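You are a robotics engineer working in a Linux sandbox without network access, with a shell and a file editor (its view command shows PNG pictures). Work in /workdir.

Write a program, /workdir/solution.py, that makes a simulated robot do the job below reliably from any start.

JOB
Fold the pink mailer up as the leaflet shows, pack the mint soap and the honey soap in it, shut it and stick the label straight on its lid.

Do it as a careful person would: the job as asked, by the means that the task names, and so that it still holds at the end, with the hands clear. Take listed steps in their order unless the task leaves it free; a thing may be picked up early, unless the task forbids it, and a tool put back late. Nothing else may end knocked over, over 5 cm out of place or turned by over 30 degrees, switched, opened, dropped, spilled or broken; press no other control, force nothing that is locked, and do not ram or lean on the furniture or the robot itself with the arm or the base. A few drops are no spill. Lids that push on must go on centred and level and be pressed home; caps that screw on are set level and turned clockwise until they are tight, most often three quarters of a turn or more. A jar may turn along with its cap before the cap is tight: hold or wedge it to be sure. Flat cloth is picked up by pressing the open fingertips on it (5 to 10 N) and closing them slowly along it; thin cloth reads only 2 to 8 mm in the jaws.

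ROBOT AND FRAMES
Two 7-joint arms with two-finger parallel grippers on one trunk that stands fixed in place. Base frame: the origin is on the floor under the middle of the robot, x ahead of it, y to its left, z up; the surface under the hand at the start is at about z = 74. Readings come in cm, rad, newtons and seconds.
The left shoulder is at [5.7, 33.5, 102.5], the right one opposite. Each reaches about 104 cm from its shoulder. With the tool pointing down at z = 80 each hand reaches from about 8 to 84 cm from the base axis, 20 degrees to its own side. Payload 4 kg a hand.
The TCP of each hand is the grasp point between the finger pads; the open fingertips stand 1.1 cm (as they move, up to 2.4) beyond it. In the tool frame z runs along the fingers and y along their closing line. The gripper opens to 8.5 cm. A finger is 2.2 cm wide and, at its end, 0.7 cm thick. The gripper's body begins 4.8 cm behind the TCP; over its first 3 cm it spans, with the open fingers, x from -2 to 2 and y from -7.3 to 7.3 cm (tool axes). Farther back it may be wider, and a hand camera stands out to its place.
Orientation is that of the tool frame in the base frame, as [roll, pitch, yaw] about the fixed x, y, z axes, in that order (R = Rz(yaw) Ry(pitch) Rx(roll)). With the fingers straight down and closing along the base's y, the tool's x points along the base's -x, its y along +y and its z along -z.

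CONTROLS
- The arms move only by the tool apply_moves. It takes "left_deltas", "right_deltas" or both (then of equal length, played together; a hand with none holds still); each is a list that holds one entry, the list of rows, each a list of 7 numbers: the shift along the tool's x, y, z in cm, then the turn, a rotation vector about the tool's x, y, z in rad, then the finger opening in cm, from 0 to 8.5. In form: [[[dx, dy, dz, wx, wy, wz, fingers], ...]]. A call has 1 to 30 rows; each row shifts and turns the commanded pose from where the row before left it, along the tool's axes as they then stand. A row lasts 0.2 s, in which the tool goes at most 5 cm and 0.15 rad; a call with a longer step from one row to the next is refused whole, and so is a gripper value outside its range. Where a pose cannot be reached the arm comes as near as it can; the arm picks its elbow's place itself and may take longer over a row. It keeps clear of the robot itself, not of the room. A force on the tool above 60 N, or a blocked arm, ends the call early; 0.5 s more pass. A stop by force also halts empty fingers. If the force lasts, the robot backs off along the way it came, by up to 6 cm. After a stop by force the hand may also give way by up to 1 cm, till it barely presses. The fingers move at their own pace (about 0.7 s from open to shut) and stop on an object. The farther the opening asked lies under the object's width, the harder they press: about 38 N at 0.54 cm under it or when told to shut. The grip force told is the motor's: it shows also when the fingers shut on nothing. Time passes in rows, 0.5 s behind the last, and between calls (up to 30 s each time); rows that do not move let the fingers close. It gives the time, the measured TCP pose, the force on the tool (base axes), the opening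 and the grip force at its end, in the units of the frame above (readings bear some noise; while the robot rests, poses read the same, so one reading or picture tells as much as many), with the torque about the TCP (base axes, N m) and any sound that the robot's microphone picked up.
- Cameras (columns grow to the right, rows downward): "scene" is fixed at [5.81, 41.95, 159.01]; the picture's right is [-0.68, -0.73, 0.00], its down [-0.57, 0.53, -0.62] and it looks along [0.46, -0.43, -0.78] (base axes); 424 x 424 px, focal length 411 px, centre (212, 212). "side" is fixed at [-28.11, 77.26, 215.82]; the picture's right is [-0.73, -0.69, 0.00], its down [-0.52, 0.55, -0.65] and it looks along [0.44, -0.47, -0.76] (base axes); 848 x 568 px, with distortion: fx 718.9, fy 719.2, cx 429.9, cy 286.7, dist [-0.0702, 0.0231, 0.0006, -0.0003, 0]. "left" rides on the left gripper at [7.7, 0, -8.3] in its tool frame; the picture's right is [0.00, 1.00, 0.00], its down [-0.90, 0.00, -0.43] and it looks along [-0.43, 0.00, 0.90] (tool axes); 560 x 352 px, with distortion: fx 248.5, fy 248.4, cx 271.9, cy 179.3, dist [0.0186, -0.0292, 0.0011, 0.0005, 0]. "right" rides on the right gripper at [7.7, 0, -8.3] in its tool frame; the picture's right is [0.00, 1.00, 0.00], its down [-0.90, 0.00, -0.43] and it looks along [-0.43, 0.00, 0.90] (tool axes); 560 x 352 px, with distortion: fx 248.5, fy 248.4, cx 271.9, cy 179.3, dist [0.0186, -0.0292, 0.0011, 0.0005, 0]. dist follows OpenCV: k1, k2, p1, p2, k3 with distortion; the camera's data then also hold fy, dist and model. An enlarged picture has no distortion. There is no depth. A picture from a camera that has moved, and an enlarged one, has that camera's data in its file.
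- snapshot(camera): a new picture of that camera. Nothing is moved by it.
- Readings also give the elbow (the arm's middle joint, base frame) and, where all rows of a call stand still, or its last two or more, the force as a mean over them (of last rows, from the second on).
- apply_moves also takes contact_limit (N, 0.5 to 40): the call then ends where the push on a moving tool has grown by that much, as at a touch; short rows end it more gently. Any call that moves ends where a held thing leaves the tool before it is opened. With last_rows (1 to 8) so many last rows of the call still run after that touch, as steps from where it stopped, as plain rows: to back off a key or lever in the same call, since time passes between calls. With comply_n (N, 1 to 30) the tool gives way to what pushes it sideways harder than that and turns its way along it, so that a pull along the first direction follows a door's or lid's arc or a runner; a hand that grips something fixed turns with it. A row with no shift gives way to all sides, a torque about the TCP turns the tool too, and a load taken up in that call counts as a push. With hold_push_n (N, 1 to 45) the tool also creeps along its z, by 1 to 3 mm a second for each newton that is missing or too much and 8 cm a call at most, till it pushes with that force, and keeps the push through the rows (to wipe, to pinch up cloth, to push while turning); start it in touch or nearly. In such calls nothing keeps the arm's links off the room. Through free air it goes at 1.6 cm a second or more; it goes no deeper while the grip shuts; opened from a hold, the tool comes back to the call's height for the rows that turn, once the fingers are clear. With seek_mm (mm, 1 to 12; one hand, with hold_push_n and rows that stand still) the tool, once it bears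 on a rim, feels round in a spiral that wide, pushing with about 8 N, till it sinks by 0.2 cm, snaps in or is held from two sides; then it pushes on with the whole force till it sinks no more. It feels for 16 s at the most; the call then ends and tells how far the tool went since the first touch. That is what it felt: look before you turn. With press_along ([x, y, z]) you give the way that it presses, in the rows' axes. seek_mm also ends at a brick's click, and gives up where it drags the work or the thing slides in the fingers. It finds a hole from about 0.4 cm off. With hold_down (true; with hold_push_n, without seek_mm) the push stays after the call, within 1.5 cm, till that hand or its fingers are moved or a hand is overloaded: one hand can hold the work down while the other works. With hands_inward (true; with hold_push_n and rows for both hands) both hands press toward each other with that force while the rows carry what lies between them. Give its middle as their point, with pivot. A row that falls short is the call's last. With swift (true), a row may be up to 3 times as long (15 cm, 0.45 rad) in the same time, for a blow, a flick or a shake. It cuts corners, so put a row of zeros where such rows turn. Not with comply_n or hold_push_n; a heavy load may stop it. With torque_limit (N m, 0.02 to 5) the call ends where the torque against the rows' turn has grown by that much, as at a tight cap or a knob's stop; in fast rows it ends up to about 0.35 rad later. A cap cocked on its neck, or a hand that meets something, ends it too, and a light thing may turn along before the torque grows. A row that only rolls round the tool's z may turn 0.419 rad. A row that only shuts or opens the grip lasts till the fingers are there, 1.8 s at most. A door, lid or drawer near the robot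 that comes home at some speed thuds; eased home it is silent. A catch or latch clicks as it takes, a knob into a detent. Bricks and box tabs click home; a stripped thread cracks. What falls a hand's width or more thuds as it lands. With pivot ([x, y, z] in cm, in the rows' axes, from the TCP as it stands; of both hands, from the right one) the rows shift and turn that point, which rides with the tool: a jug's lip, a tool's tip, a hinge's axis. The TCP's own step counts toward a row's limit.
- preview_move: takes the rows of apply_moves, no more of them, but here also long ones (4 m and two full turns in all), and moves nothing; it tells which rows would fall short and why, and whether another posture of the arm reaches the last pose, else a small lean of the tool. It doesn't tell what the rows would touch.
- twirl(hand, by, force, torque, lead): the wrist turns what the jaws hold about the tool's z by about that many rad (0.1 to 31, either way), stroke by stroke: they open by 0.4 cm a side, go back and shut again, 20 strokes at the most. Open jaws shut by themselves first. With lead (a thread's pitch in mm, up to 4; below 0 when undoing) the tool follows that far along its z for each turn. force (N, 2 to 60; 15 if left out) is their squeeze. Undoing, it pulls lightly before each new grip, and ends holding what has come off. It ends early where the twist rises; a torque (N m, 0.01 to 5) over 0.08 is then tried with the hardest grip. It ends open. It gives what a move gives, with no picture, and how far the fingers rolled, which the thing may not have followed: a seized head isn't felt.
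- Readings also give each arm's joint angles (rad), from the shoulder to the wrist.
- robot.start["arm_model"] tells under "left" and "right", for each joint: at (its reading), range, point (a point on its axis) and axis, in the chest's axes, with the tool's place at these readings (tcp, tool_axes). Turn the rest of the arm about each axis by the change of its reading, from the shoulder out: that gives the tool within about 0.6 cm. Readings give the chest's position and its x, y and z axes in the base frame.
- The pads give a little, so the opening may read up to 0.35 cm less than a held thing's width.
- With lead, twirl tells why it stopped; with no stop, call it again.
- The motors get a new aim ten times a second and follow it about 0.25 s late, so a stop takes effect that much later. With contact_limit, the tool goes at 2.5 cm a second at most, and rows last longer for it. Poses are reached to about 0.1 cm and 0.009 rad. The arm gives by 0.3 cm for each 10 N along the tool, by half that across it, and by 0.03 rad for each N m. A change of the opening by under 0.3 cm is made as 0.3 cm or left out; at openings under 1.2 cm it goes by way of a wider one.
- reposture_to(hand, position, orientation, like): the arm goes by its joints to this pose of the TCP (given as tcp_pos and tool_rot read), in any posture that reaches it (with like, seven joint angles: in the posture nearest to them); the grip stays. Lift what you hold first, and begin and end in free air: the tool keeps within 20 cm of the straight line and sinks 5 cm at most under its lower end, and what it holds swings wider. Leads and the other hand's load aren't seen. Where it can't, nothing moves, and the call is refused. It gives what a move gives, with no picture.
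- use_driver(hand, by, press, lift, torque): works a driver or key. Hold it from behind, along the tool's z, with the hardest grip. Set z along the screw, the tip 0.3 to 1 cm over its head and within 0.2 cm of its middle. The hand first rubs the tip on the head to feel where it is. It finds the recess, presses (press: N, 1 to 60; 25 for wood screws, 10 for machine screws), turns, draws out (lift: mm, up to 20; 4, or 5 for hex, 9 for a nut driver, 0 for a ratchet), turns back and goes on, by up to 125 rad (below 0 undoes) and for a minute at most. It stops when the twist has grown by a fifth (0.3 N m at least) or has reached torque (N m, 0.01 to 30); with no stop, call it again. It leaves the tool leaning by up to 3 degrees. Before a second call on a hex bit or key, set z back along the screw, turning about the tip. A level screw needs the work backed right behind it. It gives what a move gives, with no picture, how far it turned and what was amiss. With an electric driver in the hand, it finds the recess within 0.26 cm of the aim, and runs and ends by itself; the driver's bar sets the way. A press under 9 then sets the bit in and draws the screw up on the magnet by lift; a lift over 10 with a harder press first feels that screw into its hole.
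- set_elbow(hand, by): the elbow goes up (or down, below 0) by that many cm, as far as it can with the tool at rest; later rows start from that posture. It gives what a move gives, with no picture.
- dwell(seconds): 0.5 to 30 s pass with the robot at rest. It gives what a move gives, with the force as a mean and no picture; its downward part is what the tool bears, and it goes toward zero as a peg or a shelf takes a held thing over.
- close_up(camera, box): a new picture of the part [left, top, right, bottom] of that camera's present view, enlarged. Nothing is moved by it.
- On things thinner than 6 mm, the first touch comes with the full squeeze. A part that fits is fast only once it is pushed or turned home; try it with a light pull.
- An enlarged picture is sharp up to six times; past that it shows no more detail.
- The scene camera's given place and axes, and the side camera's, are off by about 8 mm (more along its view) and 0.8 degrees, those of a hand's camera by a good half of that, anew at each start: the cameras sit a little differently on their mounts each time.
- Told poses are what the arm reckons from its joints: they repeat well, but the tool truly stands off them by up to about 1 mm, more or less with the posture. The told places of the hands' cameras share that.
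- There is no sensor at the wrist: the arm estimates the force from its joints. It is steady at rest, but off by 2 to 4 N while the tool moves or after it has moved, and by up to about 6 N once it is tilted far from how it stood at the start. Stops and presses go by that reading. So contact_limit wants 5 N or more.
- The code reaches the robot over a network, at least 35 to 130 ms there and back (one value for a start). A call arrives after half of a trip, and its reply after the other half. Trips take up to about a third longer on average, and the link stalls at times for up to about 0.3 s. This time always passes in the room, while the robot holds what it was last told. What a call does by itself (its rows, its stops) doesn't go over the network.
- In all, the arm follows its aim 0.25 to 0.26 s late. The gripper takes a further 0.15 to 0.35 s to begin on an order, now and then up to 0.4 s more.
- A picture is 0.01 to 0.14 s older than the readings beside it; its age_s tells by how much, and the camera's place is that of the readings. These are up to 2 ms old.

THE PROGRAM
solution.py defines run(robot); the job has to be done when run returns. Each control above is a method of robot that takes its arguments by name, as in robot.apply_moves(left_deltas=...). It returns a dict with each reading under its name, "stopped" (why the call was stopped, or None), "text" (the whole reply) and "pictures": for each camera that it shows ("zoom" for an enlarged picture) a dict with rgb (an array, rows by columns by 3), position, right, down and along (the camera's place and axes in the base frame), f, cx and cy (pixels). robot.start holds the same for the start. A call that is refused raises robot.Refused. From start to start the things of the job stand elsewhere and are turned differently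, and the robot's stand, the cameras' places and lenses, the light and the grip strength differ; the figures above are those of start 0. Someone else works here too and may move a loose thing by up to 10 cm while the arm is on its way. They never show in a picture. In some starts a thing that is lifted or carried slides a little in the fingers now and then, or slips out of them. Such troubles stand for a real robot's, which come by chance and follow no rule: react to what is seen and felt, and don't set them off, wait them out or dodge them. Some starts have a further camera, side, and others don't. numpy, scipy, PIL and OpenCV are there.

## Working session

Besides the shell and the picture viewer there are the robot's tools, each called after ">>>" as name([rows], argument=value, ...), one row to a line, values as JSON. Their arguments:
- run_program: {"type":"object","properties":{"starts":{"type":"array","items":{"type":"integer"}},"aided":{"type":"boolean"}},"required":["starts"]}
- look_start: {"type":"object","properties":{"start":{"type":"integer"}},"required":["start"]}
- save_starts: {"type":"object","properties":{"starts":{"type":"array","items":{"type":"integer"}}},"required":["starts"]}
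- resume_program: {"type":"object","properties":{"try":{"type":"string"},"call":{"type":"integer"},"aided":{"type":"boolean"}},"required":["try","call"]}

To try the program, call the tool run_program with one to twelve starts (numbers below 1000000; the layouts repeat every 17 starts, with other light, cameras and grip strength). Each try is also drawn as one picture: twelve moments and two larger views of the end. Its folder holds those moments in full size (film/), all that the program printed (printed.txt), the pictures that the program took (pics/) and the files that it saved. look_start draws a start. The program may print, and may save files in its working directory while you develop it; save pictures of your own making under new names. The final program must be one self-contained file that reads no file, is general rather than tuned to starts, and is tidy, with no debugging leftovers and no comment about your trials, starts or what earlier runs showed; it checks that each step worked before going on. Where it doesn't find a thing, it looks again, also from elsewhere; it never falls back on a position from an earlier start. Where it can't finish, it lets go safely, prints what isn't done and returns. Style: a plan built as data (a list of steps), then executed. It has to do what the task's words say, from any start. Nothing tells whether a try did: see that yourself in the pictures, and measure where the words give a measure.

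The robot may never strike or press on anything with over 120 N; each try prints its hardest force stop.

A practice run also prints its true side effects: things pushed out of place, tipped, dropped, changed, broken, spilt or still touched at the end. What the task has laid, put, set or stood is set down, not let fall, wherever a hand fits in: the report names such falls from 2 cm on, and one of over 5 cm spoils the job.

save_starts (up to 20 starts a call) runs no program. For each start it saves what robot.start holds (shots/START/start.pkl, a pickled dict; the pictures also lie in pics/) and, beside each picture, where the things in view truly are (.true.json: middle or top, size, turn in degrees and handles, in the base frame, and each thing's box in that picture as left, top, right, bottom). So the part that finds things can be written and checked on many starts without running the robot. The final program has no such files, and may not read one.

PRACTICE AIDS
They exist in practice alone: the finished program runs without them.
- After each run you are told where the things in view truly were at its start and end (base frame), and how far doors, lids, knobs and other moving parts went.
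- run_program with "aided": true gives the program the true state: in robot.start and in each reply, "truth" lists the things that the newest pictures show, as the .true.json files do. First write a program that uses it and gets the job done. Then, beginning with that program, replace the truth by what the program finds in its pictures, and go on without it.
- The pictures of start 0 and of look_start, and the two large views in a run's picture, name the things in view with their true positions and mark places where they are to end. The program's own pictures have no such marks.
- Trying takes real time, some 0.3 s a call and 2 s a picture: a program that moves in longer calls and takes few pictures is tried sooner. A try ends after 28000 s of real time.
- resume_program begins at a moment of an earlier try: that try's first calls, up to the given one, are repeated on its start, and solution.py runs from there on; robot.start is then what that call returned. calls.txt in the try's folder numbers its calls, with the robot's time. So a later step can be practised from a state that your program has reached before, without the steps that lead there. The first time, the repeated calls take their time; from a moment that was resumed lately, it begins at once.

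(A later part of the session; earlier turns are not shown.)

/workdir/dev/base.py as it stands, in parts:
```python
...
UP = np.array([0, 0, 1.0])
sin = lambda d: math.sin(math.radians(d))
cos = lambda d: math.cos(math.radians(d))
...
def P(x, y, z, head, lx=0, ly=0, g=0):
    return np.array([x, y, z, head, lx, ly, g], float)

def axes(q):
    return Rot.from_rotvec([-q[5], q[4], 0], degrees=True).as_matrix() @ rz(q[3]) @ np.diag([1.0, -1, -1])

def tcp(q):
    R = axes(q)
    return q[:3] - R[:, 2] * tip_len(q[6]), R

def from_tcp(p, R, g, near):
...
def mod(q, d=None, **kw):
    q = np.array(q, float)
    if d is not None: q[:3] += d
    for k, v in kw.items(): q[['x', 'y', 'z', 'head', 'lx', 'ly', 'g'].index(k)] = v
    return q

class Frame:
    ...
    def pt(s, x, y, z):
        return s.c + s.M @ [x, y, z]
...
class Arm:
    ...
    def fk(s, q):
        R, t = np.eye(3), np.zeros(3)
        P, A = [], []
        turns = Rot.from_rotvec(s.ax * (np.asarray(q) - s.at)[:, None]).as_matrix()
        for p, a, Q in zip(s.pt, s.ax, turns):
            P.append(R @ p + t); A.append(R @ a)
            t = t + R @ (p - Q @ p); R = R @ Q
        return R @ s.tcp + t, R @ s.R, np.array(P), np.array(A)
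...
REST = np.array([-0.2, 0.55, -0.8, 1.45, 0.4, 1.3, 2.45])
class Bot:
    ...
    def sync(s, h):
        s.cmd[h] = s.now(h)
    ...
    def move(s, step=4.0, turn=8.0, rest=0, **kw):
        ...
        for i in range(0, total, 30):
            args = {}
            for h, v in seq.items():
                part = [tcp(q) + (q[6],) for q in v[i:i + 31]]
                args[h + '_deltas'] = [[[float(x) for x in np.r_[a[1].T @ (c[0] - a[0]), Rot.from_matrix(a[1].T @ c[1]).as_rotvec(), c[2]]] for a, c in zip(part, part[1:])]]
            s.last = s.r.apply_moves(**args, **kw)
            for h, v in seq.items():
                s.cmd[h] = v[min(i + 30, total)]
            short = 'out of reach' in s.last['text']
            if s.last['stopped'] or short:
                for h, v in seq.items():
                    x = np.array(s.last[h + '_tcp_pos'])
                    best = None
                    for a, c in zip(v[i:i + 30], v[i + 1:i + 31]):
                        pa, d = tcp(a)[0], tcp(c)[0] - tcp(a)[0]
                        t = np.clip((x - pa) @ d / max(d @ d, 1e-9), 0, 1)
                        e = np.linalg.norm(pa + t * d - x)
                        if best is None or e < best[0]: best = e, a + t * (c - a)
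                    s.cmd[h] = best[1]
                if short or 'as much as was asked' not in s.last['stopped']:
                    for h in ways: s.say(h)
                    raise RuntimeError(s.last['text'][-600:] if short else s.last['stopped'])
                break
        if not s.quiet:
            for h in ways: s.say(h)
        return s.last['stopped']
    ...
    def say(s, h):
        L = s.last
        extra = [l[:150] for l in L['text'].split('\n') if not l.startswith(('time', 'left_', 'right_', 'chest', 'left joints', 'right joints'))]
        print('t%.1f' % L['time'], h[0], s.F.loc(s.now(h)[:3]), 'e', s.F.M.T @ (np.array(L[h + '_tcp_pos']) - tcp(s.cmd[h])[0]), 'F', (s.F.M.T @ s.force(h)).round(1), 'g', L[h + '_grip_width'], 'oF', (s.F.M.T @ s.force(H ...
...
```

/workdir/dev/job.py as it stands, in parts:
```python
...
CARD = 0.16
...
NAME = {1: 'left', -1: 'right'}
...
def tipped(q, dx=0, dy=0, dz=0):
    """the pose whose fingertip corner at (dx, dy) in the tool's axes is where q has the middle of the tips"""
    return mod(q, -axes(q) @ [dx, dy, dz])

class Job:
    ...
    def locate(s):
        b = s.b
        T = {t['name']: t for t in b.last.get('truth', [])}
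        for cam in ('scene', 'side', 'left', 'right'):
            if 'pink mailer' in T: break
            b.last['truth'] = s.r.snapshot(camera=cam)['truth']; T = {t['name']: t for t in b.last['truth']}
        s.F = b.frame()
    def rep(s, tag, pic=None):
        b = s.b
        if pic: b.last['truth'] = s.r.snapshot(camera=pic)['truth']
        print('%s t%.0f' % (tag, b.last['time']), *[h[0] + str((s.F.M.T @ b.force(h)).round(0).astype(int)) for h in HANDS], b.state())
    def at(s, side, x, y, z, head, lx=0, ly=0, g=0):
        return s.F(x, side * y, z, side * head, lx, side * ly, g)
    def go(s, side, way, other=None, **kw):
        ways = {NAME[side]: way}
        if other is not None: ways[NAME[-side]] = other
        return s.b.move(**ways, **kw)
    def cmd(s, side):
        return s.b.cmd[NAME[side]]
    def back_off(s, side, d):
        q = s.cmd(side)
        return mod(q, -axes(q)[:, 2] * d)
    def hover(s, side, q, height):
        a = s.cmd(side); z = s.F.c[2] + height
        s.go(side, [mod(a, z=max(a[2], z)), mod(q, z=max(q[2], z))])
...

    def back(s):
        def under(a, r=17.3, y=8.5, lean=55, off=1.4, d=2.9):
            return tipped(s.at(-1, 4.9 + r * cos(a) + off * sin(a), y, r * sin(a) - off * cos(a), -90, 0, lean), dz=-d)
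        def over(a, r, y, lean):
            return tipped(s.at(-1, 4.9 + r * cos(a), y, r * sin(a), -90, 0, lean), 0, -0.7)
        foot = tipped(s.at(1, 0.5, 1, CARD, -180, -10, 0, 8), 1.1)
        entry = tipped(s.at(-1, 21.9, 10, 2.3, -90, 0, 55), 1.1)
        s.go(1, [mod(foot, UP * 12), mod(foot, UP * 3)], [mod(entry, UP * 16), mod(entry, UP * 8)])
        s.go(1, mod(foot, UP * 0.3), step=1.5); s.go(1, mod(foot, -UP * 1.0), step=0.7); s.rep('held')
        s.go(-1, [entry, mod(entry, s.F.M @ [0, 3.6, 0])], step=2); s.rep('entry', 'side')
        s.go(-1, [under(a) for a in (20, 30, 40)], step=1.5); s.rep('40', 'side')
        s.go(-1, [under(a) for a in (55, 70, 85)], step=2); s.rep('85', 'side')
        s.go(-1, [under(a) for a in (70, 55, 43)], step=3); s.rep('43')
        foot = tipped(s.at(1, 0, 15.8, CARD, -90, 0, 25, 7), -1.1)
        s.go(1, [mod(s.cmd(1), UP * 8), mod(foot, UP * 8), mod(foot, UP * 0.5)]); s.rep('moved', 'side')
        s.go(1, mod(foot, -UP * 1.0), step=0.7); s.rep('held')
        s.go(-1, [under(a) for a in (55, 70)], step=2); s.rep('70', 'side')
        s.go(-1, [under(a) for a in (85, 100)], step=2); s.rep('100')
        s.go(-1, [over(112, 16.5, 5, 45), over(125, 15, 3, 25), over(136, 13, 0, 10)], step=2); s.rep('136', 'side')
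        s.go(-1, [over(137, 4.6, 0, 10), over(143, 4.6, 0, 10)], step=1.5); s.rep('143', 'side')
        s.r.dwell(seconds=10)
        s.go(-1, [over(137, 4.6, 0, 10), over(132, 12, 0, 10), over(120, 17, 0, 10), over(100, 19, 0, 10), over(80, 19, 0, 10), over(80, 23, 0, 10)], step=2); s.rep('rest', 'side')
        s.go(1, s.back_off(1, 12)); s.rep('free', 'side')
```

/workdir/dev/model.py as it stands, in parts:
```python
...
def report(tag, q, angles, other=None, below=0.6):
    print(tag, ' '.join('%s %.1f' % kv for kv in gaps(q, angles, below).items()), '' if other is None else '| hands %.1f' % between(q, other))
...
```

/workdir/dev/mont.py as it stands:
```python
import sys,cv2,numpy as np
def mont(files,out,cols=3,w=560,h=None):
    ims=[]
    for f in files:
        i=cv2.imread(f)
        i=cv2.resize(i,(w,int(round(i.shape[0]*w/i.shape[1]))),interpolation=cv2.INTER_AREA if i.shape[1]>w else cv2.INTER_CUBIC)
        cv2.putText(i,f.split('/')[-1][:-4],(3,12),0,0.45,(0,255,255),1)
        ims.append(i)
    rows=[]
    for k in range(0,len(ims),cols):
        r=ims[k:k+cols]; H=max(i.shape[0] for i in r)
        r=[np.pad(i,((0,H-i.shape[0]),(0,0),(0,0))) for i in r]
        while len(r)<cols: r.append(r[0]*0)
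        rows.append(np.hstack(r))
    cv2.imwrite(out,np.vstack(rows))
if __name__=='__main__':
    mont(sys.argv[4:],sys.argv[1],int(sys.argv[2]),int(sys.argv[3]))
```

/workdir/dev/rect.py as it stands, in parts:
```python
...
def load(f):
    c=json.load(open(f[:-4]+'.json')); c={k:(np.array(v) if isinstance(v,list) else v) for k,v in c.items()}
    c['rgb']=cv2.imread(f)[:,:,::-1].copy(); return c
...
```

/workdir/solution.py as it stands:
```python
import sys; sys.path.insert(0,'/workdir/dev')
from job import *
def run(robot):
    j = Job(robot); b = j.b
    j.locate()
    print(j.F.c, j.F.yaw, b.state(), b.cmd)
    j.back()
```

```bash
cd /workdir && python3 - <<'E'
s=open('dev/job.py').read()
i=s.index('    def back(s):')
s=s[:i]+'''    def back(s):
        def under(a, r=17.3, y=8.5, lean=55, off=1.4, d=2.9):
            return tipped(s.at(-1, 4.9 + r * cos(a) + off * sin(a), y, r * sin(a) - off * cos(a), -90, 0, lean), dz=-d)
        def over(a, r, y, lean):
            return s.touching(s.at(-1, 4.9 + r * cos(a), y, r * sin(a), -90, 0, lean), [sin(a), 0, -cos(a)])
        foot = tipped(s.at(1, 0.5, 1, CARD, -180, -10, 0), 1.1)
        entry = tipped(s.at(-1, 21.9, 10, 2.3, -90, 0, 55), 1.1)
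        s.go(1, [mod(foot, UP * 12), mod(foot, UP * 3)], [mod(entry, UP * 16), mod(entry, UP * 8)])
        s.go(1, mod(foot, UP * 0.3), step=1.5); s.go(1, mod(foot, -UP * 1.0), step=0.7); s.rep('held')
        s.go(-1, [entry, mod(entry, s.F.M @ [0, 3.6, 0])], step=2)
        s.go(-1, [under(a) for a in (20, 30, 40, 55, 70, 85)], step=2); s.rep('85')
        s.go(-1, [under(a) for a in (70, 55, 43)], step=3)
        foot = tipped(s.at(1, -1.5, 14.3, CARD, -90, 0, 42), -1.1)
        s.go(1, [mod(s.cmd(1), UP * 8), mod(foot, UP * 8), mod(foot, UP * 0.5)])
        s.go(1, mod(foot, -UP * 1.2), step=0.7); s.rep('held')
        s.go(-1, [under(a) for a in (55, 70, 85, 100)] + [over(112, 16.5, 5, 45), over(125, 15, 3, 25), over(136, 13, 0, 10)], step=2); s.rep('136')
        s.go(-1, [over(138, 4.6, 0, 10), over(147, 4.6, 0, 10)], step=1.5); s.rep('147')
        s.r.dwell(seconds=10)
        s.go(-1, [over(137, 4.6, 0, 10), over(132, 12, 0, 10), over(120, 17, 0, 10), over(100, 19, 0, 10), over(80, 19, 0, 10), over(80, 23, 0, 10)], step=2); s.rep('rest')
        s.go(1, s.back_off(1, 12)); s.rep('free')

    def touching(s, q, normal, up=2.0):
        """q shifted along the normal (box frame) till the fingers just touch the card whose middle plane runs through q"""
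        n = s.F.M @ normal; R = axes(q); g = q[6] / 2 + 0.75
        low = min(R @ [a, b, -d] @ n for a in (-1.1, 1.1) for b in (-g, g) for d in (0, up))
        return mod(q, n * (CARD / 2 - low))

    def grip_pose(s, side, g=0):
        return s.at(side, -4.95, 4, 2.7, -90, 0, 26, g)
    def grip_front(s, side):
        q = s.grip_pose(side, 4)
        s.hover(side, mod(q, -axes(q)[:, 2] * 8), 24)
        s.go(side, [mod(q, -axes(q)[:, 2] * 6), q])
        s.go(side, mod(q, g=1.3)); s.go(side, mod(q, g=0), rest=2); s.rep('grip %.2f' % s.b.last[NAME[side] + '_grip_width'])
    def let_go(s, side, g=3, d=9):
        s.go(side, mod(s.cmd(side), g=g), rest=2)
        s.go(side, s.back_off(side, d))

    def ears(s, side):
        def push(end, a, head, lx, ly, r=3.2, z=2.4):
            x = 5.2 if end > 0 else -4.91
            return s.touching(s.at(side, x - end * r * sin(a), 8.86 + r * cos(a), z, head, lx, ly), [end * cos(a), side * sin(a), 0])
        def sweep(end, keys):
            return [push(end, *(np.array(u) + (np.array(v) - u) * t)) for u, v in zip(keys, keys[1:]) for t in (0.5, 1)]
        keys = [(-25, -90, 0, 52), (15, -90, -8, 52), (50, -100, -22, 48), (90, -130, -28, 30), (125, -170, -26, 12), (160, -180, -25, 8)]
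        q = push(1, *keys[0]); out = mod(q, -axes(q)[:, 2] * 8)
        s.hover(side, out, 14); s.go(side, [out, q])
        s.go(side, sweep(1, keys), step=1.5); s.rep('back ear')
        s.r.dwell(seconds=3)
        s.go(side, [push(1, 130, -180, -25, 8), push(1, 100, -180, -22, 8), mod(push(1, 95, -180, -22, 8), s.F.M @ [-2, 0, 5])], step=2); s.rep('rest', 'side')
        keys = [(-25, -180, -8, 10), (10, -180, -8, 10), (50, -180, -8, 10), (90, -180, -8, 10), (125, -180, -6, 10), (160, -180, -4, 10)]
        q = push(-1, *keys[0], z=2.7)
        s.go(side, [mod(q, UP * 5), q])
        s.go(side, sweep(-1, keys), step=1.5); s.rep('front ear')
        s.r.dwell(seconds=3)
        s.go(side, [push(-1, 130, -180, -8, 10), mod(push(-1, 110, -180, -8, 10), UP * 8)], step=2); s.rep('rest', 'side')
'''
open('dev/job.py','w').write(s)
s=open('dev/base.py').read()
s=s.replace("""            short = 'out of reach' in s.last['text']
""","""            short = 'out of reach' in s.last['text']
            if 'left the tool' in (s.last['stopped'] or ''):
                print('   (left the tool)')
                rest_ = {}
                for h, v in seq.items():
                    s.sync(h); s.cmd[h][6] = v[i][6]
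                    k = min(range(i, min(i + 30, total) + 1), key=lambda k: np.linalg.norm(v[k][:3] - s.cmd[h][:3]))
                    rest_[h] = v[min(k + 1, total):]
                return s.move(step=step, turn=turn, **rest_, **kw)
""")
open('dev/base.py','w').write(s)
open('solution.py','w').write('''import sys; sys.path.insert(0,'/workdir/dev')
from job import *
def run(robot):
    j = Job(robot); b = j.b
    j.locate()
    j.back()
    j.locate()
    j.grip_front(-1)
    j.ears(1)
    j.let_go(-1); j.go(-1, j.at(-1, -4, 22, 15, -90, 0, 30))
    j.locate()
    j.grip_front(1)
    j.ears(-1)
    j.let_go(1); j.rep('end', 'side')
''')
E
```

```text
(no output)
```

>>> resume_program(try="022_start1", call=44, aided=true)

```text
start 1: the program crashed; ended at 215 s after 20 calls; force stops 0; side effects: so mailer front is still touched; so mailer left back ear is still touched; so mailer lid is still touched; picture: runs/024_start1/film.png
truly, at the start (base frame, cm): pink mailer middle [44.2, 3.5, 74.1], turned -73.0 degrees; mint soap middle [58.9, 30.0, 75.0], turned 132.0 degrees; pink mailer inside top [44.6, 3.6, 74.2], turned -73.0 degrees; honey soap middle [47.2, 33.5, 75.0], turned 43.0 degrees; label middle [59.0, -26.0, 81.5], turned -76.0 degrees; pink mailer right wall top middle [48.6, -10.8, 74.1], turned to -0.0 degrees (shut 90.0, open 0.0); pink mailer right inner wall middle [49.5, -13.6, 74.1], turned to -0.0 degrees (shut 90.0, open 0.0); pink mailer right back ear middle [54.6, -4.7, 74.1], turned to 0.0 degrees (shut 90.0, open 0.0); pink mailer right outer wall middle [47.7, -7.9, 74.1], turned to -0.0 degrees (shut 90.0, open 0.0); pink mailer right lid wing middle [62.0, -1.8, 74.1], turned to 0.0 degrees (shut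 90.0, open 0.0); pink mailer right front ear middle [40.3, -9.2, 74.1], turned to -0.0 degrees (shut 90.0, open 0.0); label stand middle [62.3, -25.1, 77.7], turned -76.0 degrees; pink mailer left lid wing middle [55.8, 17.9, 74.1], turned to 0.0 degrees (shut 90.0, open 0.0); pink mailer left back ear middle [48.1, 16.2, 74.1], turned to 0.0 degrees (shut 90.0, open 0.0); pink mailer left inner wall middle [38.9, 20.6, 74.1], turned to -0.0 degrees (shut 90.0, open 0.0); pink mailer back wall middle [51.6, 5.8, 74.1], turned to -0.0 degrees (shut 90.0, open 0.0)
truly, at the end (base frame, cm): pink mailer middle [41.5, 3.3, 74.4], turned -87.0 degrees; mint soap middle [58.9, 30.0, 75.0], turned 132.0 degrees; pink mailer inside top [41.9, 3.3, 74.5], turned -87.0 degrees; honey soap middle [47.2, 33.5, 75.0], turned 43.0 degrees; label middle [59.0, -26.0, 81.5], turned -76.0 degrees; pink mailer left back ear middle [44.0, 14.1, 76.9], turned to 26.8 degrees (shut 90.0, open 0.0); pink mailer left outer wall middle [40.8, 15.2, 74.4], turned to -7.4 degrees (shut 90.0, open 0.0); pink mailer front wall middle [36.7, 2.9, 77.1], turned to 91.4 degrees (shut 90.0, open 0.0); pink mailer left wall top middle [40.6, 18.2, 74.1], turned to 6.1 degrees (shut 90.0, open 0.0); pink mailer right front ear middle [37.3, -8.0, 76.7], turned to -0.9 degrees (shut 90.0, open 0.0); pink mailer left lid wing middle [42.8, 13.4, 84.7], turned to 0.1 degrees (shut 90.0, open 0.0); pink mailer left inner wall middle [40.4, 21.1, 74.1], turned to 0.2 degrees (shut 90.0, open 0.0); pink mailer left front ear middle [36.0, 13.9, 77.3], turned to -0.9 degrees (shut 90.0, open 0.0); pink mailer right outer wall middle [42.2, -8.6, 74.1], turned to 1.7 degrees (shut 90.0, open 0.0); pink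 mailer lid middle [43.4, 3.1, 84.3], turned to -2.2 degrees (shut 90.0, open 0.0); pink mailer right lid wing middle [43.9, -7.2, 84.1], turned to 0.1 degrees (shut 90.0, open 0.0)
truly, parts that move: pink mailer right wall top turns from 90 (shut) to 0 (open) degrees: -0 at the start, -0 to 0.2 on the way, 0.2 at the end; pink mailer right inner wall turns from 90 (shut) to 0 (open) degrees: -0 at the start, -0 to -0 on the way, -0 at the end; pink mailer right back ear turns from 90 (shut) to 0 (open) degrees: 0 at the start, -4.5 to 0.3 on the way, -1.1 at the end; pink mailer right outer wall turns from 90 (shut) to 0 (open) degrees: -0 at the start, -0 to 1.7 on the way, 1.7 at the end; pink mailer right lid wing turns from 90 (shut) to 0 (open) degrees: 0 at the start, 0 to 0.1 on the way, 0.1 at the end; pink mailer right front ear turns from 90 (shut) to 0 (open) degrees: -0 at the start, -0.9 to -0 on the way, -0.9 at the end; pink mailer left lid wing turns from 90 (shut) to 0 (open) degrees: 0 at the start, 0 to 0.1 on the way, 0.1 at the end; pink mailer left back ear turns from 90 (shut) to 0 (open) degrees: 0 at the start, -4.5 to 26.8 on the way, 26.8 at the end
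held t165 l[-4  4 21] r[ 2 -1  0] | bw 11 fw 84 lfe -1 rfe -1 box [-0.1  0.   0.1] 0/0
85 t170 l[-4  4 21] r[1 1 0] | bw 78 fw 84 lfe -1 l 10 tf 1 box [-0.1  0.   0.1] 0/0
held t177 l[ 0  1 33] r[2 1 0] | fw 84 lfe -1 lwt 1 l 2 tf 1 box [-0.3  0.1  0.1] 0/0
136 t182 l[ 0  1 33] r[1 1 0] | bw 130 fw 84 lfe -1 lwt 1 l 7 tf 1 box [-0.3  0.1  0.1] 0/0
147 t184 l[ 0  1 33] r[5 1 3] | bw 140 fw 84 lbe -3 lfe -1 lwt 1 l 1 rbe -1 box [-0.3  0.1  0.1] 0/0
rest t198 l[ 0  1 33] r[ 3  1 -1] | bw 82 fw 84 lbe -1 lfe -1 lwt 1 l 1 tf 1 box [-0.3  0.1  0.1] 0/0
free t200 l[ 1 -2  0] r[ 2 -1 -1] | bw 82 fw 84 lbe -1 lfe -1 lwt 1 l 1 tf 1 box [-0.5  0.8  0.1] 0/0
grip 0.20 t206 l[ 1 -2  0] r[2 0 0] | bw 81 fw 90 lwt 1 l 1 rbe -1 rfe -1 box [-0.1  0.1  0.1] 0/0
t214.9 l [ 3.2  11.25  2.94] e [ 0.32 -0.2   0.69] F [13.2 17.1  9.7] g 0.0 oF [ -6. -12.   6.] left hand out of reach, approached as far as the arm can: row 13 (row 13: joint 4 at its end (1 is at the shoulder); short by 0.4 cm and 0.052 rad) | fw 91 lbe 27 lfe -1 low -7 lwt 6 l -2 rfe -1 row 2 box [-0.8 -0.3  0.4] 1/2
Traceback (most recent call last):
  File "solution.py", line 9, in run
    j.ears(1)
    ~~~~~~^^^
  File "/workdir/dev/job.py", line 141, in ears
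    s.go(side, sweep(1, keys), step=1.5); s.rep('back ear')
    ~~~~^^^^^^^^^^^^^^^^^^^^^^^^^^^^^^^^
  File "/workdir/dev/job.py", line 32, in go
    return s.b.move(**ways, **kw)
           ~~~~~~~~^^^^^^^^^^^^^^
  File "/workdir/dev/base.py", line 165, in move
    raise RuntimeError(s.last['text'][-600:] if short else s.last['stopped'])
RuntimeError: oached as far as the arm can: row 13 (row 13: joint 4 at its end (1 is at the shoulder); short by 0.4 cm and 0.052 rad)
right_tcp_pos: [37.07, -2.24, 78.98]
right_tool_rot: [-3.122, -0.458, 1.609]
right_wrist_force: [-5.3, -11.7, 6.1]
right_moment: [0.23, 0.74, 0.64]
right_grip_width: 0.2
right_gripper_force: 30.9
right_joint angles: [0.105, 0.73, -0.534, 2.121, -0.405, 0.19, 1.52]
right_elbow: [33.71, -30.71, 134.1]
left joints allow a turn about the tool's z of: [3.316, -3.665]
chest position: [-0.02, 0.01, 102.49]
chest axes: [[1.0, 0.0, 0.0002], [0.0, 1.0, -0.0001], [-0.0002, 0.0001, 1.0]]
```

```bash
cd /workdir && ls runs/024_start1/film runs/024_start1/pics && python3 - <<'E'
import cv2
im=cv2.imread('runs/024_start1/film.png'); print(im.shape)
h=im.shape[0]
cv2.imwrite('pics/m.png',im[int(h*0.52):])
E
```

```text
runs/024_start1/film:
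00_158s.png
01_158s.png
02_167s.png
03_167s.png
04_176s.png
05_176s.png
06_194s.png
07_194s.png
08_204s.png
09_204s.png
10_215s.png
11_215s.pngls: cannot access 'runs/024_start1/pics': No such file or directory
```

View /workdir/pics/m.png

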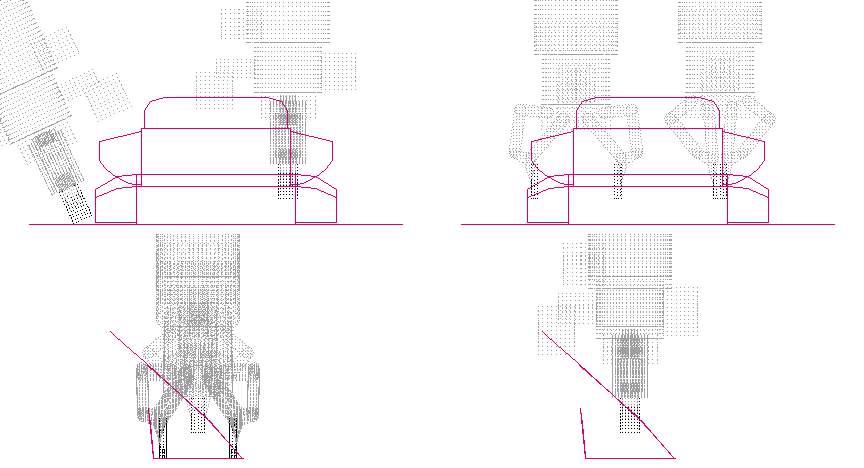

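```bash
cd /workdir && python3 dev/mont.py pics/m.png 2 560 runs/024_start1/film/08_204s.png runs/024_start1/film/11_215s.png; python3 - <<'E'
import sys,pickle; sys.path.insert(0,'/workdir/dev')
from model import *
S=pickle.load(open('/workdir/shots/8/start.pkl','rb'))
arm=Arm(S,'left'); x,X,Pp,A=arm.fk(REST); print(Pp.round(1)); print(A.round(2)); print(x)
E
```

```text
[[  6.   33.   89.6]
 [  5.9  33.5 102.5]
 [ 16.5  36.3 120.4]
 [ 27.   38.  138.6]
 [ 43.   25.7 133.4]
 [ 51.3  19.6 130.7]
 [ 51.4  19.5 113.9]]
[[ 0.    0.   -1.  ]
 [-0.2   0.98  0.  ]
 [ 0.51  0.1   0.85]
 [ 0.46  0.8  -0.37]
 [ 0.78 -0.57 -0.26]
 [ 0.59  0.81  0.  ]
 [ 0.01 -0.   -1.  ]]
[51.51 19.48 99.72]
```

View /workdir/pics/m.png

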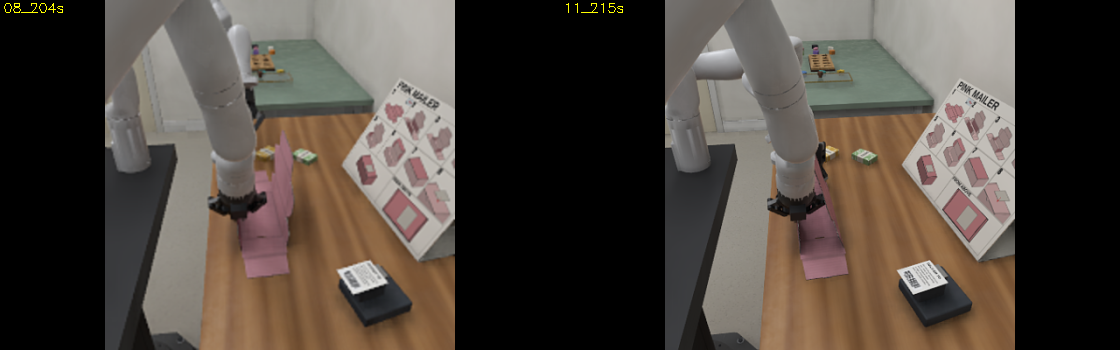

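```bash
cd /workdir
python3 - <<'E'
s=open('dev/job.py').read()
s=s.replace("""        s.go(1, s.back_off(1, 12)); s.rep('free')
""","""        s.go(1, mod(s.cmd(1), UP * 2.5)); s.go(1, s.back_off(1, 10)); s.rep('free')
""")
s=s.replace("""        return s.at(side, -4.95, 4, 2.7, -90, 0, 26, g)
""","""        return s.at(side, -5.1, 4, 2.7, -90, -4, 26, g)
    def drag(s, side, x, y):
        s.F = s.b.F = Frame(x, y, s.F.c[2], 0)
        s.go(side, s.grip_pose(side), step=2); s.rep('dragged')
""")
i=s.index('    def ears(s, side):')
s=s[:i]+'''    def ears(s, side):
        def push(end, a, r, z, head, lx, ly):
            x = end * 5.05
            return s.touching(s.at(side, x - end * r * sin(a), 8.86 + r * cos(a), z, head, lx, ly), [end * cos(a), side * sin(a), 0])
        def sweep(end, keys):
            return [push(end, *(np.array(u) + (np.array(v) - u) * t)) for u, v in zip(keys, keys[1:]) for t in (0.5, 1)]
        keys = [(-20, 4.3, 1.4, -90, 0, 50), (20, 4.1, 1.4, -90, -2, 50), (50, 3.8, 1.7, -95, -16, 47), (90, 3.4, 2.2, -125, -26, 32), (125, 3.2, 2.4, -165, -26, 12), (160, 3.2, 2.4, -180, -25, 8)]
        q = push(1, *keys[0]); out = mod(q, -axes(q)[:, 2] * 8)
        s.hover(side, out, 14); s.go(side, [out, q])
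        s.go(side, sweep(1, keys[:2]), step=1.0); s.rep('20')
        s.go(side, sweep(1, keys[1:3]), step=1.0); s.rep('50')
        s.go(side, sweep(1, keys[2:4]), step=1.0); s.rep('90')
        s.go(side, sweep(1, keys[3:]), step=1.5); s.rep('back ear')
        s.r.dwell(seconds=3)
        s.go(side, [push(1, 130, 3.2, 2.4, -180, -25, 8), push(1, 100, 3.2, 2.4, -180, -22, 8), mod(push(1, 95, 3.2, 2.4, -180, -22, 8), s.F.M @ [-2, 0, 5])], step=2); s.rep('rest', 'side')
        keys = [(-25, 3.4, 2.4, -180, -8, 10), (10, 3.4, 2.4, -180, -8, 10), (50, 3.4, 2.4, -180, -8, 10), (90, 3.4, 2.4, -180, -8, 10), (125, 3.4, 2.4, -180, -6, 10), (160, 3.4, 2.4, -180, -4, 10)]
        q = push(-1, *keys[0])
        s.go(side, [mod(q, UP * 5), q])
        s.go(side, sweep(-1, keys), step=1.5); s.rep('front ear')
        s.r.dwell(seconds=3)
        s.go(side, [push(-1, 130, *keys[0][1:]), mod(push(-1, 110, *keys[0][1:]), UP * 8)], step=2); s.rep('rest', 'side')
'''
open('dev/job.py','w').write(s)
open('solution.py','w').write('''import sys; sys.path.insert(0,'/workdir/dev')
from job import *
def run(robot):
    j = Job(robot); b = j.b
    j.locate()
    j.grip_front(-1)
    j.drag(-1, 48, 3)
    j.ears(1)
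    j.let_go(-1); j.go(-1, j.at(-1, -4, 22, 15, -90, 0, 30))
    j.locate()
    j.grip_front(1)
    j.ears(-1)
    j.let_go(1); j.rep('end', 'side')
''')
E
cat runs/024_start1/calls.txt | tail -12
```

```text
53 181.6 s apply_moves
54 183.6 s apply_moves
55 194.1 s dwell
56 198.3 s apply_moves
57 199.5 s apply_moves
58 201.3 s apply_moves
59 203.2 s apply_moves
60 204.4 s apply_moves
61 206.0 s apply_moves
62 207.6 s apply_moves
63 208.9 s apply_moves
64 214.9 s apply_moves
```

>>> resume_program(try="024_start1", call=57, aided=true)

```text
start 1: the program ran to its end; ended at 276 s after 43 calls; force stops 0; side effects: none; picture: runs/025_start1/film.png
truly, at the start (base frame, cm): pink mailer middle [44.2, 3.5, 74.1], turned -73.0 degrees; mint soap middle [58.9, 30.0, 75.0], turned 132.0 degrees; pink mailer inside top [44.6, 3.6, 74.2], turned -73.0 degrees; honey soap middle [47.2, 33.5, 75.0], turned 43.0 degrees; label middle [59.0, -26.0, 81.5], turned -76.0 degrees; pink mailer right wall top middle [48.6, -10.8, 74.1], turned to -0.0 degrees (shut 90.0, open 0.0); pink mailer right inner wall middle [49.5, -13.6, 74.1], turned to -0.0 degrees (shut 90.0, open 0.0); pink mailer right back ear middle [54.6, -4.7, 74.1], turned to 0.0 degrees (shut 90.0, open 0.0); pink mailer right outer wall middle [47.7, -7.9, 74.1], turned to -0.0 degrees (shut 90.0, open 0.0); pink mailer right lid wing middle [62.0, -1.8, 74.1], turned to 0.0 degrees (shut 90.0, open 0.0); pink mailer right front ear middle [40.3, -9.2, 74.1], turned to -0.0 degrees (shut 90.0, open 0.0); label stand middle [62.3, -25.1, 77.7], turned -76.0 degrees; pink mailer left lid wing middle [55.8, 17.9, 74.1], turned to 0.0 degrees (shut 90.0, open 0.0); pink mailer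 left back ear middle [48.1, 16.2, 74.1], turned to 0.0 degrees (shut 90.0, open 0.0); pink mailer left inner wall middle [38.9, 20.6, 74.1], turned to -0.0 degrees (shut 90.0, open 0.0); pink mailer back wall middle [51.6, 5.8, 74.1], turned to -0.0 degrees (shut 90.0, open 0.0)
truly, at the end (base frame, cm): pink mailer middle [48.1, 3.0, 74.1], turned -90.0 degrees; mint soap middle [58.9, 30.0, 75.0], turned 132.0 degrees; pink mailer inside top [48.5, 3.0, 74.2], turned -90.0 degrees; honey soap middle [47.2, 33.5, 75.0], turned 43.0 degrees; label middle [59.0, -26.0, 81.5], turned -76.0 degrees; pink mailer right front ear middle [45.0, -5.7, 76.9], turned to 93.4 degrees (shut 90.0, open 0.0); pink mailer left front ear middle [45.0, 11.9, 76.9], turned to 89.1 degrees (shut 90.0, open 0.0); pink mailer right lid wing middle [56.5, -7.4, 84.0], turned to 0.1 degrees (shut 90.0, open 0.0); pink mailer right back ear middle [51.9, -6.2, 77.3], turned to 80.1 degrees (shut 90.0, open 0.0); pink mailer right outer wall middle [48.0, -8.9, 74.1], turned to 0.3 degrees (shut 90.0, open 0.0); pink mailer front wall middle [42.9, 3.0, 76.9], turned to 84.6 degrees (shut 90.0, open 0.0); pink mailer left back ear middle [51.9, 12.0, 77.3], turned to 83.3 degrees (shut 90.0, open 0.0); pink mailer right wall top middle [48.0, -12.0, 74.1], turned to 0.2 degrees (shut 90.0, open 0.0); pink mailer left outer wall middle [48.1, 14.9, 74.1], turned to 0.1 degrees (shut 90.0, open 0.0); pink mailer lid middle [56.5, 2.9, 83.9], turned to 0.9 degrees (shut 90.0, open 0.0); pink mailer left lid wing middle [56.5, 13.3, 84.0], turned to 0.1 degrees (shut 90.0, open 0.0)
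truly, parts that move: pink mailer right wall top turns from 90 (shut) to 0 (open) degrees: -0 at the start, -0 to 0.2 on the way, 0.2 at the end; pink mailer right inner wall turns from 90 (shut) to 0 (open) degrees: -0 at the start, -0 to -0 on the way, -0 at the end; pink mailer right back ear turns from 90 (shut) to 0 (open) degrees: 0 at the start, -4.5 to 144.8 on the way, 80.1 at the end; pink mailer right outer wall turns from 90 (shut) to 0 (open) degrees: -0 at the start, -0 to 0.3 on the way, 0.3 at the end; pink mailer right lid wing turns from 90 (shut) to 0 (open) degrees: 0 at the start, 0 to 0.1 on the way, 0.1 at the end; pink mailer right front ear turns from 90 (shut) to 0 (open) degrees: -0 at the start, -0.9 to 163.7 on the way, 93.4 at the end; pink mailer left lid wing turns from 90 (shut) to 0 (open) degrees: 0 at the start, 0 to 0.1 on the way, 0.1 at the end; pink mailer left back ear turns from 90 (shut) to 0 (open) degrees: 0 at the start, -4.5 to 147.8 on the way, 83.3 at the end
grip 0.20 t206 l[ 0 -2  0] r[2 1 2] | bw 81 fw 86 lwt 1 l 1 rbe -1 rfe -1 box [-0.1  0.   0.1] -1/0
dragged t207 l[ 0 -2  0] r[-1  0  3] | bw 81 fw 86 lfe -1 l 1 rbe -1 rfe -1 box [ 0.  -0.1  0.1] -1/0
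20 t212 l[ 3 -2  0] r[0 0 3] | bw 83 fw 86 lbe 16 lfe -1 lwt 1 rfe -1 box [-0.1 -0.1  0.1] 0/0
50 t214 l[ 2 -1  0] r[1 0 4] | bw 85 fw 86 lbe 45 lfe -1 lwt 1 rbe -1 rfe -1 box [-0.1 -0.1  0.1] 0/0
90 t215 l[0 0 0] r[2 1 3] | bw 85 fw 86 lbe 84 lfe -1 lwt 1 rbe -1 rfe -1 box [-0.1 -0.1  0.1] -1/0
back ear t218 l[0 0 0] r[2 1 3] | bw 73 fw 86 lbe 148 lfe -1 lwt 1 l 1 rfe -1 box [-0.1 -0.1  0.1] -1/0
rest t223 l[ 0  0 -1] r[3 1 1] | bw 73 fw 86 lbe 83 lfe -1 lwt 1 rfe -1 box [-0.1 -0.1  0.1] -1/0
front ear t228 l[2 0 1] r[2 1 2] | bw 73 fw 86 lbe 83 lfe 157 lwt 1 rfe -1 box [-0.1 -0.1  0.1] -1/0
rest t233 l[ 0 -1 -1] r[2 1 2] | bw 73 fw 86 lbe 83 lfe 89 l 1 rbe -1 rfe -1 box [-0.1 -0.1  0.1] -1/0
grip 0.20 t246 l[ 1 -2  0] r[1 0 1] | bw 73 fw 86 lbe 83 lfe 89 lwt 1 l 1 rfe -1 box [0.1 0.1 0.1] 1/0
20 t252 l[ 0 -1  0] r[2 1 3] | bw 86 fw 86 lbe 83 lfe 89 rbe 21 rfe -1 box [0.1 0.1 0.1] 1/0
50 t253 l[0 0 0] r[ 3 -1 -1] | bw 87 fw 86 lbe 83 lfe 89 rbe 49 rfe -1 box [0.1 0.1 0.1] 1/0
90 t255 l[1 0 1] r[ 2 -1  1] | bw 87 fw 86 lbe 83 lfe 89 rbe 87 rfe -1 box [0.1 0.1 0.1] 1/0
back ear t258 l[ 1 -1  1] r[-1  1 -1] | bw 77 fw 86 lbe 83 lfe 89 l 1 rbe 145 rfe -1 box [0.2 0.1 0.1] 1/0
rest t263 l[ 1 -2  0] r[ 3  1 -1] | bw 70 fw 86 lbe 83 lfe 89 lwt 1 rbe 80 rfe -1 box [0.1 0.1 0.1] 1/0
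front ear t267 l[ 1 -1  1] r[ 0  1 -1] | bw 70 fw 86 lbe 83 lfe 89 lwt 1 rbe 80 rfe 164 box [0.1 0.  0.1] 1/0
rest t273 l[ 1 -2  1] r[ 2  0 -2] | bw 70 fw 86 lbe 83 lfe 89 lwt 1 rbe 80 rfe 93 box [0.1 0.1 0.1] 1/0
end t276 l[ 0 -2  0] r[ 1  1 -2] | fw 85 lbe 83 lfe 89 l 1 rbe 80 rfe 93 box [0.2 0.1 0.1] 1/0
```

```bash
cd /workdir && cat >> dev/job.py <<'E'

    def nudge(s, side, a=92, wait=0):
        def over(a, r):
            return s.touching(s.at(side, 4.9 + r * cos(a), 3, r * sin(a), -90, 0, 15), [sin(a), 0, -cos(a)])
        s.hover(side, over(62, 25), 25)
        s.go(side, [over(62, 18.5), over(75, 18.5), over(a, 18.5)], step=2); s.rep('nudged', 'side')
        if wait: s.r.dwell(seconds=wait)
        s.go(side, [over(80, 18.5), over(72, 19), over(72, 24)], step=2); s.rep('rest', 'side')

    def rolled(s, side, q, angle):
        """the pose q when the box is rolled about its bottom edge on that side"""
        R = Rot.from_rotvec(s.F.M[:, 0] * -side * angle, degrees=True).as_matrix(); c = s.F.pt(0, side * 9.09, 0)
        p, X = tcp(q)
        return from_tcp(c + R @ (p - c), R @ X, q[6], q[3])

    def wall(s, side, head=0, x=-0.8, lx=-16):
        def inner(u, z, lean, g, lx=lx):
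            return tipped(s.at(side, x, u, z, head, lx, lean, g), 0, side * (g / 2) * (1 if head == 0 else -1))
        def arc(a, g, r=8.0):
            return inner(9.09 + r * cos(a) + 0.8 * sin(a), r * sin(a) - 0.8 * cos(a), 45, g, lx * min(1, a / 70))
        hold = s.cmd(-side)
        entry = inner(22.5, 1.5, 45, 0, 0)
        s.hover(side, mod(entry, UP * 10), 14)
        s.go(side, [mod(entry, UP * 5), entry], [s.rolled(-side, hold, 6), s.rolled(-side, hold, 12)], step=2)
        s.go(side, inner(17.5, 1.6, 45, 0, 0), step=2); s.rep('under', 'side')
        s.go(side, [arc(18, 0), arc(28, 0)], [s.rolled(-side, hold, 6), hold], step=1.5); s.rep('28')
        s.go(side, [arc(45, 0), arc(60, 1.5), arc(75, 4), arc(90, 6)], step=1.5); s.rep('90', 'side')
        s.go(side, [inner(8.3, 9.3, 45, 6), inner(6.7, 9.0, 45, 6)], step=1); s.rep('k2', 'side')
        s.go(side, inner(5.3, 7.3, 45, 6), step=1); s.rep('k3', 'side')
        s.go(side, inner(4.9, 4.6, 27, 4.9), step=1); s.rep('k4', 'side')
        s.go(side, inner(6.0, 2.1, 8, 3.3), step=1); s.rep('k5', 'side')
        s.go(side, inner(7.6, 1.3, 0, 1.6), step=1); s.rep('k6', 'side')
        s.go(side, s.at(side, x, 8.85, 1.3, head, lx, 0, 0), rest=3); s.rep('pinch %.2f' % s.b.last[NAME[side] + '_grip_width'], 'side'); s.b.say(NAME[side])
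E
cat > /tmp/t4.py <<'E'
import sys; sys.path.insert(0,'/workdir/dev')
from model import *
from job import tipped
def inner(u,z,lean,g,lx=-16): return tipped(P(-0.8,u,z,0,lx,lean,g),0,g/2)
q=inner(5,5,0,4); print(q, axes(q)[:,1])
grip=P(-5.1,-4,2.7,90,-4,-26)
A={'front':86,'back':84,'front ear':90,'back ear':85}
for k,(o,t,i) in zip([(9.9,8,45,6),(8.3,9.3,45,6),(6.7,9,45,6),(5.3,7.3,45,6),(4.9,4.6,27,4.9),(6,2.1,8,3.3),(7.6,1.3,0,1.6),(8.5,1.3,0,0.7)],[(90,0,0),(90,12,12),(90,22,22),(90,38,38),(90,56,56),(90,74,74),(90,84,84),(90,90,90)]):
    B=dict(A); B.update({'left outer':o,'left top':t,'left inner':i}); report(k,inner(*k),B,grip,0.7)
E
python3 /tmp/t4.py
```

```text
[ -0.8   7.    5.    0.  -16.    0.    4. ] [ 0. -1.  0.]
(9.9, 8, 45, 6) pad+:left inner 0.1 | hands 10.6
(8.3, 9.3, 45, 6) pad+:left inner 0.1 | hands 8.7
(6.7, 9, 45, 6) pad+:left inner 0.0 | hands 7.3
(5.3, 7.3, 45, 6) pad-:left front ear 0.5 pad-:left back ear 0.3 pad-:left outer 0.3 pad+:left inner 0.0 | hands 6.7
(4.9, 4.6, 27, 4.9) pad-:left front ear 0.3 pad-:left back ear 0.1 pad-:left outer 0.0 pad+:left inner 0.0 cam:left wing 0.7 | hands 4.8
(6, 2.1, 8, 3.3) cam:lid 0.0 cam:tuck 0.4 pad-:left front ear 0.3 pad-:left back ear 0.2 pad-:left outer 0.1 pad+:left inner 0.0 cam:left wing 0.0 | hands 4.3
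(7.6, 1.3, 0, 1.6) cam:lid 0.0 cam:tuck 0.6 pad-:left front ear 0.3 link-:left front ear 0.5 knuckle-:left front ear 0.4 pad-:left back ear 0.2 pad-:left outer 0.0 link-:left outer 0.3 knuckle-:left outer 0.2 pad-:left top 0.4 link-:left top 0.3 knuckle-:left top 0.2 pad+:left inner 0.0 pad-:left inner 0.6 knuckle-:left inner 0.7 cam:left wing 0.0 link+:table 2.5 link-:table 2.5 | hands 3.5
(8.5, 1.3, 0, 0.7) cam:lid 0.0 cam:tuck 0.6 pad+:left front ear 0.3 pad-:left front ear 0.3 link+:left front ear 0.5 link-:left front ear 0.5 knuckle+:left front ear 0.5 knuckle-:left front ear 0.4 pad-:left back ear 0.2 pad+:left outer 0.5 pad-:left outer 0.0 link-:left outer 0.3 knuckle+:left outer 0.7 knuckle-:left outer 0.2 pad+:left top 0.4 pad-:left top 0.4 link+:left top 0.3 link-:left top 0.3 knuckle+:left top 0.3 knuckle-:left top 0.3 pad+:left inner 0.0 pad-:left inner 0.5 link+:left inner 0.3 knuckle+:left inner 0.2 knuckle-:left inner 0.7 cam:left wing 0.0 link+:table 2.5 link-:table 2.5 | hands 3.9
```

```bash
cd /workdir && sed -i 's/head=0, x=-0.8, lx=-16/head=0, x=-0.4, lx=-22/' dev/job.py && cat > solution.py <<'E'
import sys; sys.path.insert(0,'/workdir/dev')
from job import *
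def run(robot):
    j = Job(robot); b = j.b
    j.locate()
    j.go(1, j.at(1, -4, 22, 20, -90, 0, 30)); j.go(-1, j.at(-1, -4, 22, 20, -90, 0, 30))
    j.grip_front(-1)
    j.nudge(1, 92)
    j.wall(1)
    j.let_go(1); j.rep('end', 'side')
E
tail -2 runs/025_start1/calls.txt
```

```text
99 275.9 s apply_moves
100 276.0 s snapshot
```

>>> resume_program(try="025_start1", call=100, aided=true)

```text
start 1: the program ran to its end; ended at 315 s after 33 calls; force stops 0; side effects: so mailer front is still touched; picture: runs/026_start1/film.png
truly, at the start (base frame, cm): pink mailer middle [44.2, 3.5, 74.1], turned -73.0 degrees; mint soap middle [58.9, 30.0, 75.0], turned 132.0 degrees; pink mailer inside top [44.6, 3.6, 74.2], turned -73.0 degrees; honey soap middle [47.2, 33.5, 75.0], turned 43.0 degrees; label middle [59.0, -26.0, 81.5], turned -76.0 degrees; pink mailer right wall top middle [48.6, -10.8, 74.1], turned to -0.0 degrees (shut 90.0, open 0.0); pink mailer right inner wall middle [49.5, -13.6, 74.1], turned to -0.0 degrees (shut 90.0, open 0.0); pink mailer right back ear middle [54.6, -4.7, 74.1], turned to 0.0 degrees (shut 90.0, open 0.0); pink mailer right outer wall middle [47.7, -7.9, 74.1], turned to -0.0 degrees (shut 90.0, open 0.0); pink mailer right lid wing middle [62.0, -1.8, 74.1], turned to 0.0 degrees (shut 90.0, open 0.0); pink mailer right front ear middle [40.3, -9.2, 74.1], turned to -0.0 degrees (shut 90.0, open 0.0); label stand middle [62.3, -25.1, 77.7], turned -76.0 degrees; pink mailer left lid wing middle [55.8, 17.9, 74.1], turned to 0.0 degrees (shut 90.0, open 0.0); pink mailer left back ear middle [48.1, 16.2, 74.1], turned to 0.0 degrees (shut 90.0, open 0.0); pink mailer left inner wall middle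 [38.9, 20.6, 74.1], turned to -0.0 degrees (shut 90.0, open 0.0); pink mailer back wall middle [51.6, 5.8, 74.1], turned to -0.0 degrees (shut 90.0, open 0.0)
truly, at the end (base frame, cm): pink mailer middle [48.0, 3.0, 74.1], turned -90.0 degrees; mint soap middle [58.9, 30.0, 75.0], turned 132.0 degrees; pink mailer inside top [48.4, 3.0, 74.2], turned -90.0 degrees; honey soap middle [47.2, 33.5, 75.0], turned 43.0 degrees; label middle [59.0, -26.0, 81.5], turned -76.0 degrees; pink mailer right front ear middle [45.0, -5.8, 76.9], turned to 93.2 degrees (shut 90.0, open 0.0); pink mailer front wall middle [42.9, 3.0, 76.9], turned to 86.0 degrees (shut 90.0, open 0.0); pink mailer left inner wall middle [48.0, 13.3, 80.4], turned to 60.5 degrees (shut 90.0, open 0.0); pink mailer left front ear middle [45.1, 11.8, 76.9], turned to 89.1 degrees (shut 90.0, open 0.0); pink mailer left wall top middle [48.0, 15.6, 78.7], turned to 35.9 degrees (shut 90.0, open 0.0); pink mailer right back ear middle [51.2, -6.3, 77.0], turned to 80.0 degrees (shut 90.0, open 0.0); pink mailer right outer wall middle [47.9, -8.9, 74.1], turned to 0.8 degrees (shut 90.0, open 0.0); pink mailer left outer wall middle [48.0, 13.8, 76.3], turned to 50.6 degrees (shut 90.0, open 0.0); pink mailer left lid wing middle [54.5, 13.2, 84.5], turned to 0.1 degrees (shut 90.0, open 0.0); pink mailer left back ear middle [51.3, 12.0, 77.0], turned to 83.4 degrees (shut 90.0, open 0.0); pink mailer back wall middle [53.3, 2.9, 76.9], turned to 80.9 degrees (shut 90.0, open 0.0)
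truly, parts that move: pink mailer right wall top turns from 90 (shut) to 0 (open) degrees: -0 at the start, -0 to 0.2 on the way, 0.2 at the end; pink mailer right inner wall turns from 90 (shut) to 0 (open) degrees: -0 at the start, -0 to -0 on the way, -0 at the end; pink mailer right back ear turns from 90 (shut) to 0 (open) degrees: 0 at the start, -1.1 to 144.8 on the way, 80 at the end; pink mailer right outer wall turns from 90 (shut) to 0 (open) degrees: -0 at the start, -0 to 12.1 on the way, 0.8 at the end; pink mailer right lid wing turns from 90 (shut) to 0 (open) degrees: 0 at the start, 0 to 0.1 on the way, 0.1 at the end; pink mailer right front ear turns from 90 (shut) to 0 (open) degrees: -0 at the start, -0.9 to 163.7 on the way, 93.2 at the end; pink mailer left lid wing turns from 90 (shut) to 0 (open) degrees: 0 at the start, 0 to 0.1 on the way, 0.1 at the end; pink mailer left back ear turns from 90 (shut) to 0 (open) degrees: 0 at the start, -1.1 to 147.8 on the way, 83.4 at the end
grip 0.20 t287 l[ 1 -1  0] r[2 1 2] | bw 70 fw 86 lbe 83 lfe 89 l 1 rbe 80 rfe 93 box [-0.1  0.   0.1] -1/0
nudged t292 l[ 2 -1  0] r[2 2 3] | bw 92 fw 86 lfe 89 l 1 rbe 80 rfe 93 tf 1 box [-0.1 -0.1  0.1] 0/0
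rest t295 l[ 0 -1  0] r[2 2 2] | bw 83 fw 86 lfe 89 l 1 rbe 80 rfe 93 tf 1 box [-0.1 -0.1  0.1] -1/0
under t301 l[2 4 2] r[ 1 -3  0] | bw 82 fw 86 lbe 83 lfe 89 liw 22 low -14 lwt 17 rbe 80 rfe 93 row 11 box [-0.1 -0.6  1.8] -1/11
28 t302 l[ 2 -1 -1] r[ 0 -1  2] | bw 82 fw 86 lbe 83 lfe 89 liw 21 low 21 lwt 13 rbe 80 rfe 93 row 1 box [-0.1  0.   0.1] 0/0
90 t304 l[2 1 2] r[0 0 2] | bw 81 fw 86 lbe 88 lfe 89 liw 17 low 82 lwt 10 rbe 80 rfe 93 row 1 box [-0.1  0.   0.1] 0/0
k2 t305 l[1 0 1] r[0 0 2] | bw 81 fw 86 lbe 90 lfe 90 liw 28 low 90 lwt 18 rbe 80 rfe 93 row 1 box [-0.1  0.   0.1] 0/0
k3 t307 l[1 0 2] r[0 0 2] | bw 81 fw 86 lbe 90 lfe 90 liw 32 low 90 lwt 46 rbe 80 rfe 93 row 1 box [-0.1  0.   0.1] 0/0
k4 t308 l[0 0 2] r[0 0 2] | bw 81 fw 86 lbe 90 lfe 90 liw 46 low 90 lwt 67 rbe 80 rfe 93 row 1 box [-0.1  0.   0.1] 0/0
k5 t309 l[ 1 -1  1] r[-1  0  1] | bw 81 fw 86 lbe 90 lfe 90 liw 80 low 90 lwt 67 rbe 80 rfe 93 row 1 box [-0.1  0.   0.1] 0/0
k6 t310 l[1 1 1] r[1 0 1] | bw 81 fw 86 lbe 90 lfe 90 liw 102 low 90 lwt 66 rbe 80 rfe 93 row 1 box [-0.1 -0.1  0.1] 0/0
pinch 0.64 t312 l[ 0  0 -1] r[ 1 -1  4] | bw 81 fw 86 lbe 90 lfe 90 liw 114 low 90 lwt 66 rbe 80 rfe 93 row 1 box [-0.1 -0.1  0.1] 0/0
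t311.8 l [-0.37  8.74  1.17] e [ 0.02 -0.11 -0.11] F [ 0.1 -0.3 -0.7] g 0.64 oF [ 1. -1.  4.] | bw 81 fw 86 lbe 90 lfe 90 liw 114 low 90 lwt 66 rbe 80 rfe 93 row 1 box [-0.1 -0.1  0.1] 0/0
end t315 l[-1 -1  0] r[2 0 2] | bw 81 fw 86 lbe 83 lfe 89 liw 60 low 51 lwt 36 rbe 80 rfe 93 row 1 box [-0.1  0.   0.1] 0/0
```

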